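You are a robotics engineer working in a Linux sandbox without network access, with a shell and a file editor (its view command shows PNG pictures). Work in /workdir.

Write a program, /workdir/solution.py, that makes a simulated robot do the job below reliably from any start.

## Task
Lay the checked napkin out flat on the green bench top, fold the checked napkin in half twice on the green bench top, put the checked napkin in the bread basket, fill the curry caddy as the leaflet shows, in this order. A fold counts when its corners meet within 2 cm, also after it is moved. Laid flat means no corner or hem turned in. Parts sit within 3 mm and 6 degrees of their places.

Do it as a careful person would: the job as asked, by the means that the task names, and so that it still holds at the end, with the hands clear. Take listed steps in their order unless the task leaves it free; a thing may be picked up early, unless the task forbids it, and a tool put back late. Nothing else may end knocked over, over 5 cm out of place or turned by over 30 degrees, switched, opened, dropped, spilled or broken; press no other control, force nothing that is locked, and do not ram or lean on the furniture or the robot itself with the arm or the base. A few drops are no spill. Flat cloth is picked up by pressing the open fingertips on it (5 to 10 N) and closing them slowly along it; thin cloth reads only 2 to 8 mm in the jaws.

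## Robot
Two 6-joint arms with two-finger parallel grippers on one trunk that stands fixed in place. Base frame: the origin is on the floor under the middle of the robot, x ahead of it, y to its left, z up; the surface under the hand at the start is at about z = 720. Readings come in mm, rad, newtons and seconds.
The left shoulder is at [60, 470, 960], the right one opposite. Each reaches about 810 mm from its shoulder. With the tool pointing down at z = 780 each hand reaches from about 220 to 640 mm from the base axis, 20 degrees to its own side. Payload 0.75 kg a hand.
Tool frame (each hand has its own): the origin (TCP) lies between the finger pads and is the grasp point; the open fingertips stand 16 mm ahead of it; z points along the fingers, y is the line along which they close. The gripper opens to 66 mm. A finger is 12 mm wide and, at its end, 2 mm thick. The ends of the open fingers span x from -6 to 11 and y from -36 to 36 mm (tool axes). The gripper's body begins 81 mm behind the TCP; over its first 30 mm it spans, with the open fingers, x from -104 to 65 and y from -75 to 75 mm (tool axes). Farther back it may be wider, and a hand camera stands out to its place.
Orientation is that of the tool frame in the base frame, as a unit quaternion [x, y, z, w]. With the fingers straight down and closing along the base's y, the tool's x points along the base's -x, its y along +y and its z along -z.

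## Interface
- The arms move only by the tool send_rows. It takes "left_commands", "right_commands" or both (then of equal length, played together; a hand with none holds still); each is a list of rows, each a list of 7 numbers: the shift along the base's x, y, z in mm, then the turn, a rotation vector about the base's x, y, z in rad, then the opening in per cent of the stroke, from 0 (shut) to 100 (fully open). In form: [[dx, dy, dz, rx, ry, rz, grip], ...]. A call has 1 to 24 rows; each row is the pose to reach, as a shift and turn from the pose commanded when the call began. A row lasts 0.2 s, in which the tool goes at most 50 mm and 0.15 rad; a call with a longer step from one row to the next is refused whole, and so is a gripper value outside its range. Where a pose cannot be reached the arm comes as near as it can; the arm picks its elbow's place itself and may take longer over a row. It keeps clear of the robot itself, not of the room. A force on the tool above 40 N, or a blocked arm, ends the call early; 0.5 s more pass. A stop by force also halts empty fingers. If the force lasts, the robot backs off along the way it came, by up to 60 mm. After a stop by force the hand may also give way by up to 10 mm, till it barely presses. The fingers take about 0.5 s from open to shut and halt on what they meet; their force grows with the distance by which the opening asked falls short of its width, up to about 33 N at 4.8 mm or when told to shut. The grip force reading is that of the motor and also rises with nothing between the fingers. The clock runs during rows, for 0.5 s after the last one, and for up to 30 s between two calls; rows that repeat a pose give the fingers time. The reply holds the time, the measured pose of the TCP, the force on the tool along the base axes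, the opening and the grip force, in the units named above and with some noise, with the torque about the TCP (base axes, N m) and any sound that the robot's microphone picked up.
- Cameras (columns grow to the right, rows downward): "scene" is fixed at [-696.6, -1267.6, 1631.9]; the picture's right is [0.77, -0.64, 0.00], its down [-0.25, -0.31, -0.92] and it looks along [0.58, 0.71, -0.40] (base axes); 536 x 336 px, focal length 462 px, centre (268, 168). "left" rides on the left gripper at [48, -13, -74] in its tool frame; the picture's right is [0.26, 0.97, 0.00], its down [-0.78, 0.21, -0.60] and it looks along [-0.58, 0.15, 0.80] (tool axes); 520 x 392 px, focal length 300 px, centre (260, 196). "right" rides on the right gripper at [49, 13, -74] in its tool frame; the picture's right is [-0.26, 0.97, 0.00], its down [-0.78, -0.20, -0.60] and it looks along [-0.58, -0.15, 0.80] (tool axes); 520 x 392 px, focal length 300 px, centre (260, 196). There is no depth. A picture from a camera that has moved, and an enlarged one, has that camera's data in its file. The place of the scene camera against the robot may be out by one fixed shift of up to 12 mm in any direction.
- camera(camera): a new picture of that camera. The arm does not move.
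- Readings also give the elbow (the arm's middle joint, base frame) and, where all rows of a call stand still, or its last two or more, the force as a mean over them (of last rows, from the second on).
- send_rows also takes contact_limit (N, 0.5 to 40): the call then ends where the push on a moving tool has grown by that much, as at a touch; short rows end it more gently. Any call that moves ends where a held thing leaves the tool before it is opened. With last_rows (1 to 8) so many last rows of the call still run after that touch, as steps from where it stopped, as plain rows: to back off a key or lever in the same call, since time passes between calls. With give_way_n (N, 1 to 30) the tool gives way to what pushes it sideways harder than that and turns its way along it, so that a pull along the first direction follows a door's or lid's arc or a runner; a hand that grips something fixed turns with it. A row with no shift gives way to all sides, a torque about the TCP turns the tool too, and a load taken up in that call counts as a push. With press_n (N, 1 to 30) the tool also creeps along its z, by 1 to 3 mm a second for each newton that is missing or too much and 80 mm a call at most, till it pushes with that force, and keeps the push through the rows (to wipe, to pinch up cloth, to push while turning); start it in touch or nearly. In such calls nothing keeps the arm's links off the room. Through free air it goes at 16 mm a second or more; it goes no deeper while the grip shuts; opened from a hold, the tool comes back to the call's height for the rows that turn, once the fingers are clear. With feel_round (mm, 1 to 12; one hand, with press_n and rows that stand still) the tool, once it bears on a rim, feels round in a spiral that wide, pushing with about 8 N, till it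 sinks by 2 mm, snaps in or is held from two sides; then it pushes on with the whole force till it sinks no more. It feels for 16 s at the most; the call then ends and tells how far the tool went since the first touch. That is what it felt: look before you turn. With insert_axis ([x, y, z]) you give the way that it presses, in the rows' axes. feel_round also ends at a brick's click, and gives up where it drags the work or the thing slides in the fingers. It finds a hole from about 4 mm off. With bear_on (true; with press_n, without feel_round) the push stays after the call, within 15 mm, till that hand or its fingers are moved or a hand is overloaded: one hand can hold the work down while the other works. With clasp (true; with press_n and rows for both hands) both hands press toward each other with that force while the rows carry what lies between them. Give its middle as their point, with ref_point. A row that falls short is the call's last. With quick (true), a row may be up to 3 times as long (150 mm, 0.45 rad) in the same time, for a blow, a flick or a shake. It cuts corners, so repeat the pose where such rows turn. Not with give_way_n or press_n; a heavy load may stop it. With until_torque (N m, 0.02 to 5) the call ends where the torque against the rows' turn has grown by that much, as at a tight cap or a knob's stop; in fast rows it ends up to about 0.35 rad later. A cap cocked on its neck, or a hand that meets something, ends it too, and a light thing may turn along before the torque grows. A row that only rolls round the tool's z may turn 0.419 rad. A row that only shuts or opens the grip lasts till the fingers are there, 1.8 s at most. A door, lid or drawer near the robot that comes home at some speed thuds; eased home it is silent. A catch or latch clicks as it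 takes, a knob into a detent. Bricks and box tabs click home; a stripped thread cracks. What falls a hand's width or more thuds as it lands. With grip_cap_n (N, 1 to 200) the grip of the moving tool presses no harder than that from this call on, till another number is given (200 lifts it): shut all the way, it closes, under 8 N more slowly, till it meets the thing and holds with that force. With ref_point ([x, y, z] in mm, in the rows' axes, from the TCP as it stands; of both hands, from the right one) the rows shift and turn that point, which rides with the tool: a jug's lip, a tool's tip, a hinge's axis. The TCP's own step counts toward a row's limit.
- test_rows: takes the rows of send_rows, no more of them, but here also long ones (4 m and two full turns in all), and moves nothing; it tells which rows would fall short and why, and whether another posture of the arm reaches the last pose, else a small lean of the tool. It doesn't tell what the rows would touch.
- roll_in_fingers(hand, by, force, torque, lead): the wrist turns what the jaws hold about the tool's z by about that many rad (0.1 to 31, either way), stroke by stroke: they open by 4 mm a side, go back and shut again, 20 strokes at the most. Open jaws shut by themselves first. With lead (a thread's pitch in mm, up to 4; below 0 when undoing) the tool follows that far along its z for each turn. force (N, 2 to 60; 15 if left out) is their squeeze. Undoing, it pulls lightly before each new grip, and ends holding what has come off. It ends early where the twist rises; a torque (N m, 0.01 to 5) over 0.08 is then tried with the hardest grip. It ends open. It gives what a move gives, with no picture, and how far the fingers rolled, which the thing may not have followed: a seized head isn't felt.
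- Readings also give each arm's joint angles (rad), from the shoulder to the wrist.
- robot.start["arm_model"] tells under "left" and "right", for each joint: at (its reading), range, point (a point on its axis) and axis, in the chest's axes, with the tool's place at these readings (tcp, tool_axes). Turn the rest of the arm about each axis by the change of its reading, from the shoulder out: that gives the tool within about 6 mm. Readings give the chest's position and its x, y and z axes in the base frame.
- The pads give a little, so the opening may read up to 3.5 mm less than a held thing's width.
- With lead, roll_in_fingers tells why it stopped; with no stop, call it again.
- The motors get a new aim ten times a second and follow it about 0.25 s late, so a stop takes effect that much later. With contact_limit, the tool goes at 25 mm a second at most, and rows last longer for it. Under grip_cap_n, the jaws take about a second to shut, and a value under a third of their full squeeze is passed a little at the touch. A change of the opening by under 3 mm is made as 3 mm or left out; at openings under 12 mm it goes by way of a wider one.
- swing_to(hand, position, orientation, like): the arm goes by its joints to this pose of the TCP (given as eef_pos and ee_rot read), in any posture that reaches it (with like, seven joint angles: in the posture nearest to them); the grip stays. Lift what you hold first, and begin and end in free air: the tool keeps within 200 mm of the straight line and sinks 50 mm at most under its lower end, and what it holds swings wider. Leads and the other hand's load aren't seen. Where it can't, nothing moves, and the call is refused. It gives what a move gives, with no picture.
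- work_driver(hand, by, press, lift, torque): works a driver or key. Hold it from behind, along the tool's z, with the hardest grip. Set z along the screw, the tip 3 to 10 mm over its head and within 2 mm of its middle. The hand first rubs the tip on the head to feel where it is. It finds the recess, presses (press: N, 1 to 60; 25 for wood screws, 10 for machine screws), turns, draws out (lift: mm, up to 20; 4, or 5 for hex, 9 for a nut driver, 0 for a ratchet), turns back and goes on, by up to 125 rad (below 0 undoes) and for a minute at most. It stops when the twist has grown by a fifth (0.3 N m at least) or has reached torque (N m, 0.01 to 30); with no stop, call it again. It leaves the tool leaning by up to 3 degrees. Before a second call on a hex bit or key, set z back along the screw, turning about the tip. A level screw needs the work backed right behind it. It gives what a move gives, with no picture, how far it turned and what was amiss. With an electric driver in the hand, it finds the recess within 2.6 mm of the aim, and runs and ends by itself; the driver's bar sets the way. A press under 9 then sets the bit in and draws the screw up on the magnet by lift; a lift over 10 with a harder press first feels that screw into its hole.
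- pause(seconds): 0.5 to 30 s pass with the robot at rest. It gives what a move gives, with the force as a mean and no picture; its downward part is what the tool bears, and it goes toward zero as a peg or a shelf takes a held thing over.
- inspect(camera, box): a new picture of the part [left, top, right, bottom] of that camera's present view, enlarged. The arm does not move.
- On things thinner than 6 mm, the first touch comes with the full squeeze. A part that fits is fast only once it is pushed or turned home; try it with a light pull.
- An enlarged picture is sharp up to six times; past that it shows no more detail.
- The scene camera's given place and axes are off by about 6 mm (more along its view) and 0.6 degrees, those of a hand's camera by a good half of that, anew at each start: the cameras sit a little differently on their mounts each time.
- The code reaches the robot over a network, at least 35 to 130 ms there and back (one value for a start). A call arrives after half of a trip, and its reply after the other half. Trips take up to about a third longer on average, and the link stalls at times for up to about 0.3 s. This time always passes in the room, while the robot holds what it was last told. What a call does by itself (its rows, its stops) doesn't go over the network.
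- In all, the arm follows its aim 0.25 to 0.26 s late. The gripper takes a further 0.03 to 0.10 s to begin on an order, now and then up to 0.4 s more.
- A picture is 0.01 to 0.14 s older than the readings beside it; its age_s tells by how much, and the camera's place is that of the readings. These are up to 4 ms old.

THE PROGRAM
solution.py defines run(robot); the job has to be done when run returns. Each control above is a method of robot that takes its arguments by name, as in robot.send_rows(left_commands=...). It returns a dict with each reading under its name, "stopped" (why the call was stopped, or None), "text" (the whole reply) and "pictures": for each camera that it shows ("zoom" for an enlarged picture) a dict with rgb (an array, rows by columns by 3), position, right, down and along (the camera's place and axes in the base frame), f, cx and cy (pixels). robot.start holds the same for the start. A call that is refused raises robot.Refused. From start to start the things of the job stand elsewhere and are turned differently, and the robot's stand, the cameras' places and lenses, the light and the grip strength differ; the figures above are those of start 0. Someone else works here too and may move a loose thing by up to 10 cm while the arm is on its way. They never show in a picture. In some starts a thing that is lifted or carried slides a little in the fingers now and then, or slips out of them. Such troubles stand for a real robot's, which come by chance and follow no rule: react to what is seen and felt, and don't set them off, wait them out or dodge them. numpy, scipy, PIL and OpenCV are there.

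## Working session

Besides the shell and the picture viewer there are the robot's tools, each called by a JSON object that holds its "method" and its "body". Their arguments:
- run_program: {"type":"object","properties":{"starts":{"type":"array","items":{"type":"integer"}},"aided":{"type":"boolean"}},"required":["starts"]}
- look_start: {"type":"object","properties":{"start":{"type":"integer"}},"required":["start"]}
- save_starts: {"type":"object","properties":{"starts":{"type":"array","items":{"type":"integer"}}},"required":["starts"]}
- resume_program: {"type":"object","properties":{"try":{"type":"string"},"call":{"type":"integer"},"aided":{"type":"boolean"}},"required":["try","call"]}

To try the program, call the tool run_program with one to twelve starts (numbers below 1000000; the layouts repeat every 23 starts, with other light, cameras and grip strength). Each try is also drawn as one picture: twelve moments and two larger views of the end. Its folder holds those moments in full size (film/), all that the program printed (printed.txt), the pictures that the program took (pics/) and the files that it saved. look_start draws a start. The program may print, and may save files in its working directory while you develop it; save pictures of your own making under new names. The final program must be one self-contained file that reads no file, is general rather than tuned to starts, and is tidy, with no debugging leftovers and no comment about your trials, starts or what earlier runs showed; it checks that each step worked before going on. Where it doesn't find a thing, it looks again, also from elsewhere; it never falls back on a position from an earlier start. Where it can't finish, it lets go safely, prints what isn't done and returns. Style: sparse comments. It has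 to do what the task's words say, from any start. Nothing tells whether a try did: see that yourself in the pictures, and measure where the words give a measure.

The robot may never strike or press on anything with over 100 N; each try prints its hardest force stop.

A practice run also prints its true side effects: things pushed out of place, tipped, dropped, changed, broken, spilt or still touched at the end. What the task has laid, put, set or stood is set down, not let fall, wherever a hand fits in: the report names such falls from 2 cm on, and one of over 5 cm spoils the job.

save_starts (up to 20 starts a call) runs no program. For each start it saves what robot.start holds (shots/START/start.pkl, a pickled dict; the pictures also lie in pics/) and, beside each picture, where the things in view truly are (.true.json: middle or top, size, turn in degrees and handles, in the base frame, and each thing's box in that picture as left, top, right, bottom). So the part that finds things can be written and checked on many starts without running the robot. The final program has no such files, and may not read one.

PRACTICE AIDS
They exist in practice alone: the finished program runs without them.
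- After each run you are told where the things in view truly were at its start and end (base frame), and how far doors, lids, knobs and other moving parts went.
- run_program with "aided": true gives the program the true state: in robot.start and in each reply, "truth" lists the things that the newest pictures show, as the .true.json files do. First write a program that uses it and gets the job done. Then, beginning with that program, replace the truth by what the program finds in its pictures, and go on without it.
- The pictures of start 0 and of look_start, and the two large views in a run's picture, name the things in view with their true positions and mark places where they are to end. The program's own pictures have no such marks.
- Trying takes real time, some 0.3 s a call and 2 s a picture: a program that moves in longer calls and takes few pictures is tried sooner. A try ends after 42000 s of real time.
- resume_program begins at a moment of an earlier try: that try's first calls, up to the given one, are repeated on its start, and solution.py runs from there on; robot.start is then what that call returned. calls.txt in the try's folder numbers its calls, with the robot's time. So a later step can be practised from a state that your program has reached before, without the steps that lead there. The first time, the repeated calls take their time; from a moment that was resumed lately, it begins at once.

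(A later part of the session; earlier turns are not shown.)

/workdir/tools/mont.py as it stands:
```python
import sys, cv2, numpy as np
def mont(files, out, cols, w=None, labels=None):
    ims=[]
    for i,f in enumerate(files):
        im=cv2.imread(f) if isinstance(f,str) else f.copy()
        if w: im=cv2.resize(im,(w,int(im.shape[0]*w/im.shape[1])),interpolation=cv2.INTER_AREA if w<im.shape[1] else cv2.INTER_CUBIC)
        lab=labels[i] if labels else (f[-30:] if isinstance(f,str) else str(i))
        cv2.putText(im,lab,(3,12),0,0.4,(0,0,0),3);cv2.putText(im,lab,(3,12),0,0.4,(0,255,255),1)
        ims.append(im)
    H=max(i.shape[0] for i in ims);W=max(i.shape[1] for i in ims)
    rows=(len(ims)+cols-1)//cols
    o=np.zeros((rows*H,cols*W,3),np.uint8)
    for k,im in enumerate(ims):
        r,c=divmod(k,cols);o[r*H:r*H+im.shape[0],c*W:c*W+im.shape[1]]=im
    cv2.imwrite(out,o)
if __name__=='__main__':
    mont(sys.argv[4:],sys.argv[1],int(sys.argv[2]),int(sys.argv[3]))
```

```bash
cd /workdir && cat src/f_parts.py; cat exp/trace.py exp/t8.py exp/t9.py
```

```text
# ---------------------------------------------------------------- pots and lids

# how far the fingertips reach down past the measured circle
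GRIP_DEPTH = {"pot": 23.0, "lid": -5.0}
GRIP_WIDTH = {"pot": (38.0, 53.0), "lid": (8.0, 19.0)}
# how deep each part goes into its seat
SEAT_DEPTH = {"pot": 12.0, "lid": 6.0}
KNOB_RADIUS, KNOB_HEIGHT = 8.0, 13.5
PART_LEANS = (0, 0.12, -0.12, 0.24, -0.24, 0.36, -0.36, 0.48)


class Parts:
    """Finds, lifts and sets down pots and lids with the left hand."""

    def __init__(self, rig, bench):
        self.rig, self.bench = rig, bench

    def clear(self, tip, r):
        return can_reach("left", tip, r) and self.bench.headroom("left", tip, r) > 6

    def travel(self, tip, r, opening, quick=True):
        rig = self.rig
        rig.rise(["left"], 125)
        a, b = joints_at("left", *rig.pose("left")), joints_at("left", tip, r)
        direct = all(self.clear(*pose_at("left", a + (b - a) * t)) for t in (0.25, 0.5, 0.75))
        if not (direct and rig.swing({"left": (tip, r, opening)}, quick)):
            rig.swing({"left": (*HOME["left"][:2], opening)}, quick)
            rig.swing({"left": (tip, r, opening)}, quick)

    def attitude(self, xy, key, leans=PART_LEANS):
        """The turn of the hand with most room at xy, as (room, yaw, lean)."""
        bench, options = self.bench, []
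        toward = bearing("left", xy)
        for lean in leans:
            for yaw in toward + np.arange(-2.4, 2.41, 0.2):
                r = tool(yaw, lean)
                if not (self.clear(above(xy, 12), r) and can_reach("left", above(xy, 125), r)):
                    continue
                fingers = xy + np.outer([-48, -36, 36, 48], perp(heading(yaw)))
                room = min(bench.to_parts(fingers, key).min() - 8, bench.headroom("left", above(xy, 12), r) - 4, 18)
                if bench.to_caddy(xy) > 0:
                    room = min(room, bench.to_caddy(fingers).min() - 4)
                if bench.cloth:
                    room = min(room, np.maximum(bench.cloth.distance(fingers), -10).min() + 4)
                options.append((room - 12 * abs(lean) - 2.5 * abs(yaw - toward), yaw, lean))
            if options and max(options)[0] > 12:
                break
        return max(options, default=None)

    def in_caddy(self, key):
        return self.bench.to_caddy(self.bench.parts[key]) < 0

    def spot(self, key, near, view, on_pot=False):
        """The middle of a part's circle in space, with its distance taken from its size."""
        radius, height = ROUND[key[0]][0], near[2] - BENCH
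        fit = fit_round(view, *key, near[:2], height, reach=10.0)
        if fit is not None and on_pot:
            fit = fit_edge(view, fit[0], radius, height, 6, 0.09)
        if fit is None or fit[2] < 0.4 or abs(fit[1] / radius - 1) > 0.14:
            return None
        return view.p + (above(fit[0], height) - view.p) * radius / fit[1]

    def search(self, key):
        """Looks for a part from above, first where it was last seen."""
        bench = self.bench
        last = [bench.parts[key]] if key in bench.parts else []
        for xy in last + [vec(x, y) for y in (420, 230, 540, 30) for x in (340, 520)]:
            self.travel(*viewpoint("left", xy, 400))
            if key in bench.note(self.rig.look("left")):
                return
        raise Failed("the %s %s was not found" % key[::-1])

    def find_caddy(self):
        for shift in ((0, 0), (0, 90), (0, -90), (-90, 0)):
            self.travel(*viewpoint("left", self.bench.caddy()[:2] + shift, 430))
            if self.bench.note_caddy(self.rig.look("left")):
                return
        raise Failed("the caddy was not found")

    def holds(self, kind):
        return GRIP_WIDTH[kind][0] < self.rig.opening("left") < GRIP_WIDTH[kind][1]

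    def pick(self, key, leans=PART_LEANS):
        """Takes a part up. Returns the hand's lean and where the part's circle lies from the fingertips."""
        rig, kind, lost = self.rig, key[0], key not in self.bench.parts
        for _ in range(7):
            if lost:
                self.search(key)
            raised = self.in_caddy(key)
            at = above(self.bench.parts[key], SEATED[kind] + 3 if raised else ROUND[kind][1])
            best = self.attitude(at[:2], key, leans) or self.attitude(at[:2], key)
            if best is None:
                raise Failed("the %s %s is out of reach" % key[::-1])
            r = tool(*best[1:])
            self.travel(at - (135 + BENCH - at[2]) * r[:, 2], r, STROKE)
            at = self.spot(key, at, rig.look("left"), raised and kind == "lid")
            if at is not None:
                rig.go("left", (at - (30 if kind == "pot" else 42) * r[:, 2], r), step=35)
                at = self.spot(key, at, rig.look("left"), raised and kind == "lid")
            lost = at is None
            if lost:
                continue
            self.bench.parts[key] = at[:2]
            # the pads meet the part 8 mm behind the fingertips
            tip = at - (GRIP_DEPTH[kind] - 8) * UP + 8 * r[:, 2]
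            rig.go("left", (tip - 26 * r[:, 2], r, STROKE if kind == "pot" else 36))
            if rig.settle("left", tip, r, 2.0):
                rig.set_grip({"left": 0}, grip_cap_n=30)
            tip, r = rig.pose("left")
            if self.holds(kind):
                rig.go("left", (tip + 25 * UP, r), (above(tip, 125), r), step=30)
                if self.holds(kind):
                    return best[2], (at - tip) @ r * vec(1, 0, 1)
            rig.set_grip({"left": STROKE})
        raise Failed("the %s %s could not be lifted" % key[::-1])

    def set_down(self, key, tip, r, depth=0.0):
        """Lowers the held part to its place, feels for its seat if it stays on the rim, and lets go."""
        rig, kind = self.rig, key[0]
        rig.glide("left", tip + (depth + 4) * UP, r, (30, 15, 7, 2.5, 0) if depth else (25, 0))
        if not self.holds(kind):
            rig.set_grip({"left": STROKE})
            self.search(key)
            return False
        rig.touch(["left"], 3, 7 if depth else 4)
        if kind == "pot" and depth and rig.pose("left")[0][2] > tip[2] + 6:
            rig.set_grip({"left": 0}, 2, press_n=5, feel_round=4, **DOWN)
        rig.set_grip({"left": 62 if kind == "pot" else 34}, 2)
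        tip, r = rig.pose("left")
        rig.go("left", (tip - 30 * r[:, 2], r), (tip - 70 * r[:, 2], r, STROKE), step=30)
        return True

    def parking(self, key, lean):
        """A free place for a part, out of the napkin's way, and the hand's turn there."""
        bench = self.bench
        places = MAP[::3, ::3].reshape(-1, 2)
        places = places[(places[:, 1] > bench.work[1]) & (bench.to_work(places) > 85) & (places[:, 0] > max(bench.front + 45, 265))]
        room = np.min([bench.to_parts(places, key) - 25, bench.to_caddy(places) - 20,
                       on_map(bench.to_wall, places) - 60, on_map(bench.to_leaflet, places) - 70], 0)
        if bench.cloth:
            room = np.minimum(room, bench.cloth.distance(places) - 30)
        for i in np.argsort(0.03 * np.linalg.norm(places - bench.parts[key], axis=1) - np.minimum(room, 35))[:120]:
            best = room[i] > 8 and self.attitude(places[i], key, (0,)) and self.attitude(places[i], key, (lean,))
            if best:
                return places[i], tool(*best[1:])
        raise Failed("there is no room to put the %s %s aside" % key[::-1])

    def park(self, key, lean, offset):
        xy, r = self.parking(key, lean)
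        tip = above(xy, ROUND[key[0]][1]) - r @ offset
        self.travel(above(tip, 125), r, 0, quick=False)
        if not self.holds(key[0]):
            self.search(key)
            return False
        self.bench.parts[key] = xy
        return self.set_down(key, tip, r)

    def move_aside(self, key):
        if not any(self.park(key, *self.pick(key)) for _ in range(4)):
            raise Failed("the %s %s could not be put aside" % key[::-1])

    def sighting(self, target, yaw, lean):
        """A pose from which the target shows just beyond the held part."""
        shift, turn = self.rig.arms["left"].lens()
        for more, height in itertools.product((0, 0.1, 0.2, 0.3, -0.1), (135, 160)):
            r = tool(yaw, lean + more)
            ray, to_tip = r @ turn @ vec(0, -0.56, 1), TIP * r[:, 2] - r @ shift
            tip = target + to_tip - ray * (target[2] + to_tip[2] - BENCH - height) / ray[2]
            if self.clear(tip, r):
                return tip, r
        return None

    def aim(self, key, under, lean, offset):
        """Looks at the seat and at the part in the fingers. Returns the part's goal and the hand's turn and tip there."""
        rig = self.rig
        target = above(self.bench.parts[under], SEATED[under[0]])
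        best = self.attitude(target[:2], key, (lean,))
        pose = best and self.sighting(target, *best[1:])
        if not pose:
            return None
        self.travel(*pose, 0, quick=False)
        view, (tip, r) = rig.look("left"), rig.pose("left")
        seen, target = self.spot(key, tip + r @ offset, view), self.spot(under, target, view)
        if target is None:
            return None
        offset = offset if seen is None else (seen - tip) @ r
        goal, r = target + (SEATED[key[0]] - SEATED[under[0]]) * UP, tool(*best[1:])
        return goal, r, goal - r @ offset

    def sits(self, key, goal):
        view = self.rig.look("left")
        seen = self.spot(key, goal, view, key[0] == "lid")
        if seen is None:
            self.search(key)
            return False
        self.bench.parts[key] = seen[:2]
        if key[0] == "pot":
            return norm((seen - goal)[:2]) < 3.5 and seen[2] - goal[2] < 9
        knob = fit_edge(view, seen[:2], KNOB_RADIUS, seen[2] - BENCH + KNOB_HEIGHT, 4, 0.09)[0]
        return norm((seen - goal)[:2]) < 4 and seen[2] - goal[2] < 4 and norm(knob - seen[:2]) < 1.6

    def seat(self, key):
        """Puts a pot in its ring or a lid on its pot. One that does not sit is first stood on the bench again."""
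        under = ("ring" if key[0] == "pot" else "pot", key[1])
        for _ in range(7):
            leans = [a for a in PART_LEANS if self.attitude(self.bench.parts[under], key, (a,))]
            held = self.pick(key, leans)
            plan = None if self.in_caddy(key) else self.aim(key, under, *held)
            if not self.holds(key[0]):
                self.search(key)
            elif plan is None:
                self.park(key, *held)
                self.find_caddy()
            elif self.set_down(key, plan[2], plan[1], SEAT_DEPTH[key[0]]):
                self.bench.parts[key] = plan[0][:2]
                if self.sits(key, plan[0]):
                    return
        raise Failed("the %s %s does not sit in its place" % key[::-1])

    def fill_caddy(self):
        for key in LOOSE:
            self.seat(key)

import sys, os, pickle, time
START = int(os.getcwd().split('start')[-1].split('_')[0]) if 'start' in os.getcwd() else -1
class Tee:
    def __init__(s): s.f=open('log.txt','w')
    def write(s,x): s.f.write(x); s.f.flush()
    def flush(s): pass
np.set_printoptions(precision=1,suppress=True,linewidth=250)
STACK=[]
class Spy:
    def __init__(s,robot): s.r=robot; s.start=robot.start; s.Refused=robot.Refused; s.log=[]; s.n=0; s.tag=''; s.truth=robot.start.get('truth'); s.t=robot.start.get('time_s',0); s.T={}; s.fmax=0; s.times=[]; s.t0=time.time()
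    def __getattr__(s,name):
        def call(**k):
            if s.t>G.get('limit',1e9): G['limit']=1e9; raise TimeUp
            t0=time.time(); r=getattr(s.r,name)(**k); s.n+=1; s.last=r
            s.times.append((s.n,name,'.'.join(STACK[-2:]),r.get('time_s',s.t)-s.t,time.time()-t0)); s.t=r.get('time_s',s.t)
            if r.get('truth'): s.truth=r['truth']; s.T.update({t['name']:t for t in s.truth})
            for p in (r.get('pictures') or {}).values():
                p=dict(p); rgb=p.pop('rgb'); p['jpg']=cv2.imencode('.png',np.asarray(rgb,np.uint8))[1]
                p.update(cam=k.get('camera'),truth=r.get('truth'),tag=s.tag or '.'.join(STACK[-2:]),n=s.n,t=s.t); s.log.append(p)
            if name=='send_rows':
                extra=[l[:260] for l in r['text'].split('\n') if l and not l.startswith(('time_s','left_','right_','chest','left joints','right joints','stops so far','head pan'))]
                if extra: print('   ! call',s.n,'t=%.1f'%s.t,'.'.join(STACK[-2:]),extra)
            return r
        return call
G={}
def brief(x):
    if isinstance(x,Cloth): return 'Cloth(%.2f)'%x.area
    if isinstance(x,dict): return '{'+' '.join(f'{brief(k)}:{brief(v)}' for k,v in x.items())+'}'
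    if isinstance(x,(tuple,list)): return '('+' '.join(map(brief,x))+')'
    if isinstance(x,(float,np.floating)): return '%.2f'%x
    if isinstance(x,np.ndarray): return str(x) if x.size<5 else 'M'
    return str(x) if isinstance(x,(str,int,bool,np.bool_,type(None))) else '_'
def traced(cls,name,after=None,quiet=False):
    f=getattr(cls,name)
    def w(self,*a,**k):
        spy=G['spy']; STACK.append(name); n0=spy.n; r='EXC'
        try: r=f(self,*a,**k); return r
        finally:
            if not quiet: print(' '*len(STACK)+f'{name} #{n0}-{spy.n} t={spy.t:.0f}',brief(a)[:150],'->',brief(r)[:200])
            if after: after(self,a,r)
            STACK.pop()
    setattr(cls,name,w)
def napkin_truth(tag=''):
    for t in G['spy'].truth or []:
        if 'own_corners' in t:
            C=np.array(t['own_corners'],float); d=lambda i,j:int(norm(C[i]-C[j]))
            print('NAP',tag,'#%d'%G['spy'].n,(C-vec(0,0,720)).astype(int).tolist(),t['lies_open'],'top',t['top_z']-720,'sides',[d(i,i-3) for i in range(4)],'diag',d(0,2),d(1,3))
def scene(tag,c=None,r=260):
    spy=G['spy']; old,spy.tag=spy.tag,tag
    if 'scene' not in G: G['scene']=spy.start.get('pictures',{}).get('scene') or spy.camera(camera='scene')['pictures']['scene']
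    p=G['scene']; X=(vec(400,30,860) if c is None else c)-p['position']; z=X@p['along']; u=p['cx']+p['f']*(X@p['right'])/z; v=p['cy']+p['f']*(X@p['down'])/z; k=p['f']*r/z
    spy.inspect(camera='scene',box=[int(x) for x in (max(0,u-k*1.33),max(0,v-k),min(536,u+k*1.33),min(336,v+k))]); spy.tag=old; napkin_truth(tag)
def snap(tag,hands=HANDS):
    spy=G['spy']; old,spy.tag=spy.tag,tag
    for h in hands: spy.camera(camera=h)
    spy.tag=old
def show(tag,hands=HANDS):
    g=G['rig']; print('   ',tag,*[f"{h[0]} {g.pose(h)[0]-vec(0,0,720)} F{np.array(g.read.get(h+'_mean force',g.read[h+'_force']))} o{g.opening(h)}" for h in hands])
def part_truth(key):
    for n,t in G['spy'].T.items():
        w=n.split()
        if (w[-1],w[0])==tuple(key): return np.r_[t['centre'][:2],t['centre'][2]-720]
def save_state():
    g=G['rig']; pickle.dump(dict(x={h:g.arms[h].x for h in HANDS},bench=dict(G['bench'].__dict__,cloth=None) if 'bench' in G else None,extra=G.get('extra')),open('state.pkl','wb'))
def load_state(rig,path):
    S=pickle.load(open(path,'rb')); b=Bench.__new__(Bench); b.__dict__=S['bench']
    for h in HANDS: rig.arms[h].x=S['x'][h]
    G['bench']=b; G['extra']=S.get('extra'); return b
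def run(robot):
    sys.stdout=Tee(); G['spy']=Spy(robot); G['rig']=rig=Rig(G['spy'])
    try: body(rig)
    except Exception:
        import traceback; traceback.print_exc(file=sys.stdout); print('EXCEPTION',file=sys.stderr)
    save_state(); pickle.dump(G['spy'].log,open('log.pkl','wb')); pickle.dump(G['spy'].times,open('times.pkl','wb')); print('END t=%.0f real %.0f'%(G['spy'].t,time.time()-G['spy'].t0))
traced(Parts,'spot',lambda s,a,r:None if r is None or isinstance(r,str) or part_truth(a[0]) is None else print('      vs truth',r-vec(0,0,720)-part_truth(a[0])))
for n in ('search','pick','move_aside','seat','aim','sits','park','find_caddy','set_down'): traced(Parts,n)
for n in ('find','slide'): traced(Basket,n)
traced(Napkin,'look',lambda s,a,r:(napkin_truth('look'),None if isinstance(r,str) else print('     seen',r.corners().round().astype(int).tolist(),'box',np.linalg.norm(r.sides(),axis=1),'gaps',r.distance(r.box()))))
for n in ('pull','make_room','spread','first_fold','second_fold','stow','drop'): traced(Napkin,n)
traced(Hold,'pinch',lambda s,a,r:(print('     spots',brief(s.spots),'leans',brief(s.leans),'floor',brief(s.floor)),show('up',s.hands),snap('up',s.hands),napkin_truth('up')),quiet=True)
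traced(Hold,'stretch',lambda s,a,r:(print('     gap %.0f'%s.gap),scene('hang')),quiet=True)
traced(Rig,'press',lambda s,a,r:show('touch',a[0]),quiet=True)
class TimeUp(Exception): pass
def caddy_truth():
    for n,t in G['spy'].T.items():
        if n.endswith('caddy'): return {c:np.array(t['centre'][:2])+(k-1)*72*heading(math.radians(t['yaw'])) for k,c in enumerate(COLOURS)}
traced(Cloth,'weave_shift')
def true_corners():
    return np.array([t['own_corners'] for t in G['spy'].truth if 'own_corners' in t][0],float)[:,:2]
def true3():
    return np.array([t['own_corners'] for t in G['spy'].truth if 'own_corners' in t][0],float)
def true_open():
    return [t['lies_open'] for t in G['spy'].truth if 'own_corners' in t][0]
_lay=Hold.lay_fold
def lay(self,*a):
    scene('hang2'); _lay(self,*a)
Hold.lay_fold=lay
_le=Hold.lay_edge
def le(self,end,facing,way,**k):
    if not k: print('     VARIANT',{'v':0},'way',way)
    _le(self,end,facing,way,**k)
Hold.lay_edge=le
_fl=Hold.fling
def fl(self,end,facing,way,path):
    _fl(self,end,facing,way,path); show('flung'); snap('flung'); napkin_truth('flung')
    if path is FOLD_FLING: scene('flung',vec(400,80,740),170)
Hold.fling=fl
_press=Rig.press
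def press(self,hands,force):
    if force==6: snap('low',hands)
    _press(self,hands,force)
Rig.press=press
def body(rig):
    G['bench']=bench=survey(rig); print('survey t=%.0f'%G['spy'].t,len(bench.parts),bench.front,bench.work,bench.basket); save_state()
    parts=Parts(rig,bench); basket=Basket(rig,bench); nap=Napkin(rig,bench,parts,basket)
    G['limit']=430
    cloth=nap.look(); basket.make_room(nap.work,cloth); cloth=nap.make_room(cloth); save_state()
    for turn in range(12):
        if true_open()>.965 or G['spy'].t>(290 if true_open()>.93 else 380): break
        G['turn']=turn
        try: nap.unfold(cloth,turn)
        except Slipped: nap.drop()
        cloth=nap.look()
    if true_open()<.93: return
    if nap.in_the_way(cloth): cloth=nap.make_room(cloth)
    for f in (nap.first_fold,nap.second_fold):
        print('BASE',G['spy'].n); f(cloth); cloth=nap.look()
    if not cloth.area<.32: return
    start=basket.find(); basket.slide(vec(370,-125,start[2]-wrap(start[2],math.pi/2)+.25),cloth); print('BASE3',G['spy'].n); save_state()
    nap.stow(cloth); rig.home(); basket.find(); napkin_truth('end')
def lower_hem(self,hold):
    show('over'); snap('over'); napkin_truth('over'); scene('over',vec(400,20,760),200)
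    C=true3(); low=C[np.argsort(C[:,2])[:2],:2]; low=low[np.argsort(-low[:,1])]
    return low.mean(0),angle(-perp(low[0]-low[1]))
Napkin.lower_hem=lower_hem
_fl=Hold.fling
def fl(self,end,facing,way,path):
    _fl(self,end,facing,way,path); show('flung',self.hands); snap('flung',self.hands); napkin_truth('flung')
Hold.fling=fl
_press=Rig.press
def press(self,hands,force):
    if force==6: snap('low',hands); napkin_truth('low')
    _press(self,hands,force)
Rig.press=press
_le=Hold.lay_edge
def le(self,*a,**k):
    snap('pre',self.hands); napkin_truth('pre'); _le(self,*a,**k)
Hold.lay_edge=le
def body(rig):
    bench=load_state(rig,'/workdir/runs/031_start8/state.pkl')
    parts=Parts(rig,bench); basket=Basket(rig,bench); nap=Napkin(rig,bench,parts,basket)
    cloth=nap.look()
    nap.first_fold(cloth); cloth=nap.look(); print('BASE',G['spy'].n)
    C=true3(); d=sorted(norm(C[i]-C[i-1]) for i in range(4))
    if d[1]>35: return
    rig.home(['left']); nap.second_fold(cloth); cloth=nap.look(vec(390,-50)); print('BASE',G['spy'].n)
    if cloth.area>.33: return
    rig.home(['left']); nap.stow(cloth); basket.find(); napkin_truth('end')
```

```bash
cd /workdir; sed -n '/def second_fold/,$p' src_030/h_napkin.py; cat build.sh
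```

```text
    def second_fold(self, cloth):
        facing = wrap(cloth.turn(), math.pi)
        hold = Hold(self.rig, side_by_side(cloth.corners().mean(0), facing, NARROW), ["left"])
        hold.pinch(cloth, press=14, rows=6)
        self.fold(hold, QUARTER_PLACE)

    def stow(self, cloth):
        """Takes the folded napkin near its second fold and lays it in the basket."""
        facing = wrap(cloth.turn(), math.pi / 2)
        ahead, middle = heading(facing), cloth.corners().mean(0)
        spot = middle + ahead * (((cloth.outline - middle) @ ahead).min() + HEM_INSET)
        hold = Hold(self.rig, side_by_side(spot, facing, NARROW), ["left"])
        hold.pinch(press=18, toward=1, rows=6)
        hold.carry((hold.middle + 25 * ahead, 85, facing), (hold.middle + 70 * ahead, 130, facing),
                   (hold.middle + 70 * ahead, 165, facing), step=22)
        centre, facing = self.bench.basket[:2], wrap(self.bench.basket[2], math.pi / 2)
        ahead = heading(facing)
        end, rim = centre - 20 * ahead, centre + (BASKET_WALL - 4) * ahead
        # the loose end is drawn in over the far rim, so that it cannot fold under
        hold.carry((rim + 40 * ahead, 160, facing), step=24)
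        hold.carry(*[(rim - d * ahead, z, facing, tilt) for d, z, tilt in ((-40, 120, 0), (0, 92, 0), (50, 68, -0.15))], step=16)
        hold.lay_edge(end, facing, -1, floor=6, draw=4, tilt=0.3)
#!/bin/bash
# build.sh [exp file]: no argument = final program
cd /workdir
if [ -z "$1" ]; then cat src/[a-z]_*.py > solution.py; else cat src/[a-z]_*.py exp/trace.py exp/$1.py > solution.py; fi
python3 -m py_compile solution.py && wc -l solution.py
```

```bash
cd /workdir && cat tools/sh.py tools/dev.py tools/mock.py; cat runs/032_start8/log.txt | cut -c1-260
```

```text
# sh.py run 'starts' 'regex on "cam tag"' cols w
import sys,re; sys.path.insert(0,'/workdir/tools')
from dev import *
ims=[];lab=[]
for s in sys.argv[2].split(','):
    d=glob.glob(f'/workdir/runs/{sys.argv[1]}_*start{s}')+glob.glob(f'/workdir/runs/{sys.argv[1]}_*start{s}_*')
    for p in load(d[0]+'/log.pkl'):
        name=f"{p['cam']} {p['tag']}"
        if re.search(sys.argv[3],name):
            ims.append(cv2.resize(bgr(p),(520,392)) if p['cam']!='scene' else bgr(p)); lab.append(f"{s} {name} #{p['n']}")
print(len(ims)); mont(ims,'/workdir/view/a.png',int(sys.argv[4]),int(sys.argv[5]),lab)
import sys,pickle,glob,os,time,json
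sys.path.insert(0,'/workdir/tools')
from mont import mont
for _f in sorted(glob.glob('/workdir/src/[a-z]_*.py')): exec(compile(open(_f).read(),_f,'exec'))
np.set_printoptions(precision=2,suppress=True,linewidth=200)
def truth_parts(truth):
    o={}
    for t in truth:
        n=t['name'].split()
        if n[-1] in('pot','lid'): o[n[-1],n[0]]=np.array(t['centre'][:2])
        if t['name']=='bread basket': o['basket']=np.r_[t['centre'][:2],math.radians(t['yaw'])]
        if n[-1]=='caddy':
            for k,c in enumerate(COLOURS): o['ring',c]=np.array(t['centre'][:2])+(k-1)*72*heading(math.radians(t['yaw']))
    return o
def bgr(p): return np.asarray(p['rgb'])[...,::-1].astype(np.uint8).copy()

def load(path):
    L=pickle.load(open(path,'rb'))
    for p in L:
        if 'jpg' in p: p['rgb']=cv2.imdecode(p.pop('jpg'),1)
    return L
def run_state(d):
    S=load(d+'/state.pkl'); arms={h:Arm(h) for h in HANDS}
    for h in HANDS: arms[h].x=S['x'][h]
    b=Bench.__new__(Bench); b.__dict__=S['bench']; return arms,b
def looks(d):
    """(Cloth, napkin truth, zoom pic, views) of every Napkin.look picture pair"""
    arms,b=run_state(d); L=load(d+'/log.pkl'); out=[]
    for p,q in zip(L,L[1:]):
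        if p['cam']=='left' and p['tag'].endswith('look') and p['f']<310 and q['f']>310 and q['cam']=='left':
            w=View(arms['left'],p); z=View(arms['left'],q,w.tint); T=[t for t in q['truth'] or [] if 'own_corners' in t]
            out.append((Cloth([z,w],b),T[0] if T else None,q,[z,w]))
    return out
# dry run of solution.py against a kinematic stand-in (catches crashes, refusals, unreachable rows)
import sys,os,runpy,copy
sys.path.insert(0,'/workdir/tools')
from dev import *
S=int(sys.argv[1]); d=f'/tmp/mock_start{S}'; os.makedirs(d,exist_ok=True); os.chdir(d)
L=pickle.load(open(f'/workdir/runs/006_start{S}/log.pkl','rb')); cal=pickle.load(open('/workdir/cal006.pkl','rb'))[S]
arms={h:Arm(h) for h in HANDS}
for h in HANDS: arms[h].x=cal[h]
srcs=[(View(arms[p['cam']],p),p) for p in L if p['cam']!='scene' and p['f']<301]
class Robot:
    class Refused(Exception): pass
    def __init__(s):
        s.start=pickle.load(open(f'/workdir/shots/{S}/start.pkl','rb'))
        s.truth=copy.deepcopy(L[-1]['truth']); T={}
        for p in L:
            for t in p['truth'] or []: T[t['name']]=copy.deepcopy(t)
        s.truth=list(T.values()); s.start['truth']=s.truth
        s.cmd={h:(np.array(s.start[h+'_eef_pos'],float),tool(0)) for h in HANDS}; s.g={h:66. for h in HANDS}; s.t=0; s.shut=0; s.cap=0; s.w=46
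        if os.environ.get('FLAT'):
            for t in s.truth:
                if 'own_corners' in t: t['own_corners']=[[590,-128,721],[269,-121,721],[270,207,721],[584,189,721]]
    def reply(s,text=''):
        r=dict(time_s=s.t,stopped=None,text=text,truth=s.truth,pictures={})
        for h in HANDS:
            r.update({h+'_eef_pos':list(s.cmd[h][0]),h+'_ee_rot':list(Rotation.from_matrix(s.cmd[h][1]).as_quat()),h+'_force':[0,0,0],h+'_mean force':[0,0,0],h+'_moment':[0,0,0],h+'_opening':max(s.width(h),s.g[h]),h+'_grasp_force':33.})
        return r
    def width(s,h): return 2. if not s.cap or s.cap>100 else 8. if h=='right' else s.w
    def send_rows(s,**k):
        s.cap=k.get('grip_cap_n',s.cap)
        if k.get('grip_cap_n')==30: s.w=46. if s.g['left']>50 else 13.
        for h in HANDS:
            rows=k.get(h+'_commands')
            if rows is None: continue
            R=np.array(rows,float); assert 1<=len(R)<=24 and R.shape[1]==7 and np.isfinite(R).all()
            D=np.diff(np.vstack([np.zeros(6),R[:,:6]]),axis=0); m=3 if k.get('quick') else 1
            assert np.linalg.norm(D[:,:3],axis=1).max()<=50*m and np.linalg.norm(D[:,3:],axis=1).max()<=.15*m+.002 and R[:,6].min()>=0 and R[:,6].max()<=100,R
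            p0,r0=s.cmd[h]
            for row in R:
                p,r=p0+row[:3],rot(row[3:6])@r0
                q=ik(h,p,r)
                if (q<LOW+.02).any() or (q>HIGH-.02).any() or q[2]<.33 or q[4]<.2: print('MOCK near limit',h,p,ik(h,p,r),NS['STACK'][-2:],[f.name for f in __import__('traceback').extract_stack()[-9:-4]],file=sys.stderr)
            if k.get('press_n'): p=p.copy(); p[2]=736
            s.cmd[h]=p,r; s.g[h]=R[-1,6]*.66; n=len(R)
        s.t+=n*.2+.5
        return s.reply()
    def pause(s,seconds): s.t+=seconds; return s.reply()
    def camera(s,camera): return s.inspect(camera,None)
    def inspect(s,camera,box):
        if camera=='scene': return dict(pictures={'scene':s.start['pictures']['scene']},truth=s.truth,stopped=None,text='')
        h=camera; p,r=s.cmd[h]; m=arms[h].mount; c=r@m[1]
        z=1 if box is None else 520/(box[2]-box[0]); b=box or [0,0]
        pic=dict(position=p+r@m[0],right=c[:,0],down=c[:,1],along=c[:,2],f=300.2*z,cx=(260-b[0])*z,cy=(196-b[1])*z,rgb=np.zeros((392,520,3),np.uint8))
        v=View(arms[h],pic); uv=np.dstack(np.meshgrid(np.arange(520.),np.arange(392.))); xy=v.onto(uv,8)
        w,q=min(srcs,key=lambda a:norm(a[0].p-v.p)+600*norm(a[0].r[:,2]-v.r[:,2]) if norm(a[0].p-v.p)<30 else 1000+norm(a[0].onto(vec(260,150))-xy[150,260])-a[0].p[2]*.7+900)
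        pic['rgb']=np.asarray(q['rgb']) if norm(w.p-v.p)<25 and box is None else sample(np.asarray(q['rgb']),w.pixels(xy,8)).astype(np.uint8)
        return dict(pictures={h if box is None else 'zoom':pic},truth=s.truth,stopped=None,text='')
r=Robot(); NS={}; exec(compile(open('/workdir/solution.py').read(),'solution.py','exec'),NS)
def tolerant(cls,name):
    f=getattr(NS[cls],name)
    def w(*a,**k):
        try: return f(*a,**k)
        except NS['Failed'] as e: print('MOCK ignores',e)
    setattr(NS[cls],name,w)
for c in (('Basket','slide'),('Parts','seat'),('Parts','move_aside'))[:3]: tolerant(*c)
ST=dict(rect=(vec(425,35),0.02,(330,330)) if os.environ.get('FLAT') else None)
def setrect(c,t,size):
    ST['rect']=(c,t,size); a,b=heading(t)*size[0]/2,perp(heading(t))*size[1]/2
    for q in r.truth:
        if 'own_corners' in q: q['own_corners']=[[*p,721] for p in (c+a-b,c-a-b,c-a+b,c+a+b)]; q['lies_open']=size[0]*size[1]/330**2
class Fake:
    def __init__(s):
        g=np.dstack(np.meshgrid(np.arange(0,900.),np.arange(-600,700.))); c,t,size=ST['rect']; u=(g-c)@rz(t)[:2,:2]+np.array(size)/2
        s.m=((u>0)&(u<size)).all(2); s.a=s.m*(.2+.45*(((u-5)%35.4)<17.7).sum(2)); s.free=np.ones(s.m.shape)
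    def pixels(s,xy,h=0): return np.asarray(xy)-(0,-600)
    def onto(s,uv,h=0): return uv+(0,-600)
    def mask(s,k): return s.m
_ci=NS['Cloth'].__init__
NS['Cloth'].__init__=lambda s,views,*a,**k:_ci(s,[Fake()] if ST['rect'] else views,*a,**k)
_lf,_le=NS['Hold'].lay_fold,NS['Hold'].lay_edge
def lf(s,end,f,*a,**k): _lf(s,end,f,*a,**k); setrect(end-58*heading(f),f,(165,165))
def le(s,end,f,way,*a,**k):
    _le(s,end,f,way,*a,**k)
    if len(s.hands)==1: setrect(end-20*heading(f),f,(165,165))
    elif k.get('reach',1)<1: setrect(end+25*heading(f),f,(165,330))
    else: setrect(end-way*88*heading(f),f,(330,330))
NS['Hold'].lay_fold,NS['Hold'].lay_edge=lf,le
_sl=NS['Basket'].slide
def sl(s,goal,*a,**k): _sl(s,goal,*a,**k); s.bench.basket=goal
NS['Basket'].slide=sl
NS['run'](r); print('mock time',r.t,file=sys.stderr)
 look #0-6 t=175 () -> Cloth(1.01)
NAP look #6 [[241, -148, 2], [574, -148, 4], [579, 177, 1], [245, 187, 1]] 0.99 top 8.0 sides [333, 325, 334, 335] diag 468 469
     seen [[245, -145], [577, -149], [583, 175], [251, 189]] box [338.5 340.5] gaps [ 6.2  6.3 12.   7.2]
   weave_shift #10-10 t=182 (_ [289.6 143.7] -0.01) -> [-0.7 -1.1]
   weave_shift #11-11 t=182 (_ [ 287.6 -100.3] -0.01) -> [-2.5 -5.3]
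    touch l [290.5 143.4   2.5] F[ 1.  -0.2  8.2] o60.1 r [ 283.9 -103.1    1.2] F[2.  3.2 9.9] o60.1
     spots {left:([289.6 143.7] -0.01) right:([ 287.6 -100.3] -0.01)} leans {left:-0.00 right:-0.00} floor {left:1.64 right:0.06}
    up l [287.  142.8  40.2] F[ 1.2 -2.7 -2.7] o1.7 r [ 280.1 -107.2   35.6] F[ 0.5 -0.9 -2.4] o1.8
NAP up #18 [[261, -147, 38], [537, -158, 4], [555, 174, 1], [269, 186, 28]] 0.83 top 65.0 sides [278, 332, 287, 333] diag 436 436
   ! call 21 t=200.5 first_fold.stretch ["stopped in row 4 (right hand): the force on the tool changed by as much as was asked; the commanded pose now lies on the row's line, as far along as the tool got"]
     gap 244
NAP hang #23 [[393, -142, 333], [417, -155, 64], [417, 175, 44], [405, 189, 317]] 0.07 top 361.0 sides [270, 330, 273, 331] diag 429 427
    flung l [411.4 143.1  67.7] F[ 0.4 -1.5  1.9] o1.5 r [ 411.6 -105.    73.2] F[0.4 1.5 2.4] o1.8
NAP flung #28 [[401, -145, 59], [247, -158, -73], [277, 173, -68], [400, 183, 44]] 0.54 top 91.0 sides [203, 332, 166, 328] diag 364 391
    over l [450.5 143.1 101.4] F[-6.8  4.   0.7] o1.5 r [ 448.8 -101.7  102. ] F[-5.9 -3.6  0. ] o1.8
NAP over #32 [[428, -141, 98], [276, -160, 1], [257, 174, 1], [430, 185, 83]] 0.59 top 122.0 sides [181, 334, 191, 326] diag 371 386
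NAP over #33 [[428, -141, 98], [276, -160, 1], [257, 174, 1], [430, 185, 83]] 0.59 top 122.0 sides [181, 334, 191, 326] diag 371 386
NAP pre #36 [[391, -147, 73], [275, -160, 1], [257, 174, 1], [368, 176, 56]] 0.57 top 94.0 sides [137, 334, 123, 324] diag 355 352
NAP low #39 [[314, -152, 2], [263, -156, 1], [258, 174, 1], [292, 175, 3]] 0.51 top 29.0 sides [51, 330, 34, 327] diag 330 332
    touch l [318.8 136.7   5.7] F[0.1 0.4 1.3] o1.5 r [ 331.1 -111.4    6.8] F[-0.3  0.1  9.5] o1.8
 first_fold #6-42 t=221 (Cloth(1.01)) -> None
 look #42-46 t=225 () -> Cloth(0.50)
NAP look #46 [[265, -153, 2], [234, -158, -1], [229, 171, -1], [252, 167, 2]] 0.52 top 25.0 sides [31, 329, 23, 320] diag 326 325
     seen [[245, -157], [399, -165], [407, 179], [247, 173]] box [166. 346.] gaps [ 7.7 10.3  5.9  9.5]
BASE 46
   weave_shift #50-50 t=232 (_ [324.5   7.5] -1.57) -> [-1.9 -1.1]
    touch r [323.2   5.8   1.4] F[ 2.9  6.9 12. ] o60.1
     spots {right:([324.5   7.5] -1.57)} leans {right:-0.00} floor {right:0.42}
    up r [321.6  -0.5  33.7] F[ 0.   0.4 -2.4] o2.0
NAP up #56 [[245, -129, 2], [223, -135, -10], [220, 133, -7], [241, 126, 2]] 0.44 top 55.0 sides [25, 268, 23, 255] diag 263 261
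NAP hang2 #59 [[319, -139, 57], [330, -96, 35], [271, -102, 66], [296, -40, 92]] 0.12 top 217.0 sides [49, 66, 71, 107] diag 61 86
    flung r [395.8 -81.9  53.2] F[ 3.8  3.1 -2.8] o2.0
NAP flung #63 [[332, 30, 1], [358, 63, 3], [285, 34, 1], [326, 51, 2]] 0.23 top 74.0 sides [42, 78, 44, 21] diag 47 34
 second_fold #47-66 t=259 (Cloth(0.50)) -> None
 look #66-69 t=261 ([390. -50.]) -> Cloth(0.26)
NAP look #69 [[333, -3, 1], [364, 25, 3], [287, 4, 1], [328, 13, 1]] 0.24 top 52.0 sides [41, 79, 41, 16] diag 46 38
     seen [[293, 3], [327, -137], [475, -153], [469, 21]] box [181.3 185.1] gaps [17.5 38.7  8.8 11.4]
BASE 69
    touch r [ 395.  -114.2    2. ] F[ 4.1  3.5 13.6] o59.8
     spots {right:([ 393.6 -115.1] -1.52)} leans {right:-0.00} floor {right:1.00}
    up r [ 389.5 -119.1   35.3] F[-0.3 -0.1 -2. ] o2.4
NAP up #77 [[339, -14, 1], [373, 9, 3], [298, -5, 1], [334, -11, 2]] 0.22 top 68.0 sides [41, 76, 36, 5] diag 41 43
NAP pre #79 [[334, -125, 1], [378, -123, 4], [303, -144, 1], [338, -151, 4]] 0.19 top 91.0 sides [44, 77, 35, 26] diag 36 48
NAP low #81 [[318, -200, 18], [375, -200, 22], [296, -215, 5], [328, -222, 7]] 0.21 top 54.0 sides [57, 82, 32, 26] diag 29 54
    touch r [ 391.5 -325.2   10.6] F[-0.6 -0.6  8.1] o2.2
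 stow #70-84 t=292 (Cloth(0.26)) -> None
 find #84-87 t=294 () -> [ 391.1 -306.2   -0. ]
NAP end #87 [[317, -208, 5], [373, -204, 13], [297, -222, 5], [328, -224, 7]] 0.24 top 40.0 sides [56, 78, 31, 19] diag 24 49
END t=294 real 1661
```

```bash
cd /workdir && python3 tools/sh.py 032 8 'over|pre|low' 3 500
```

```text
9
```

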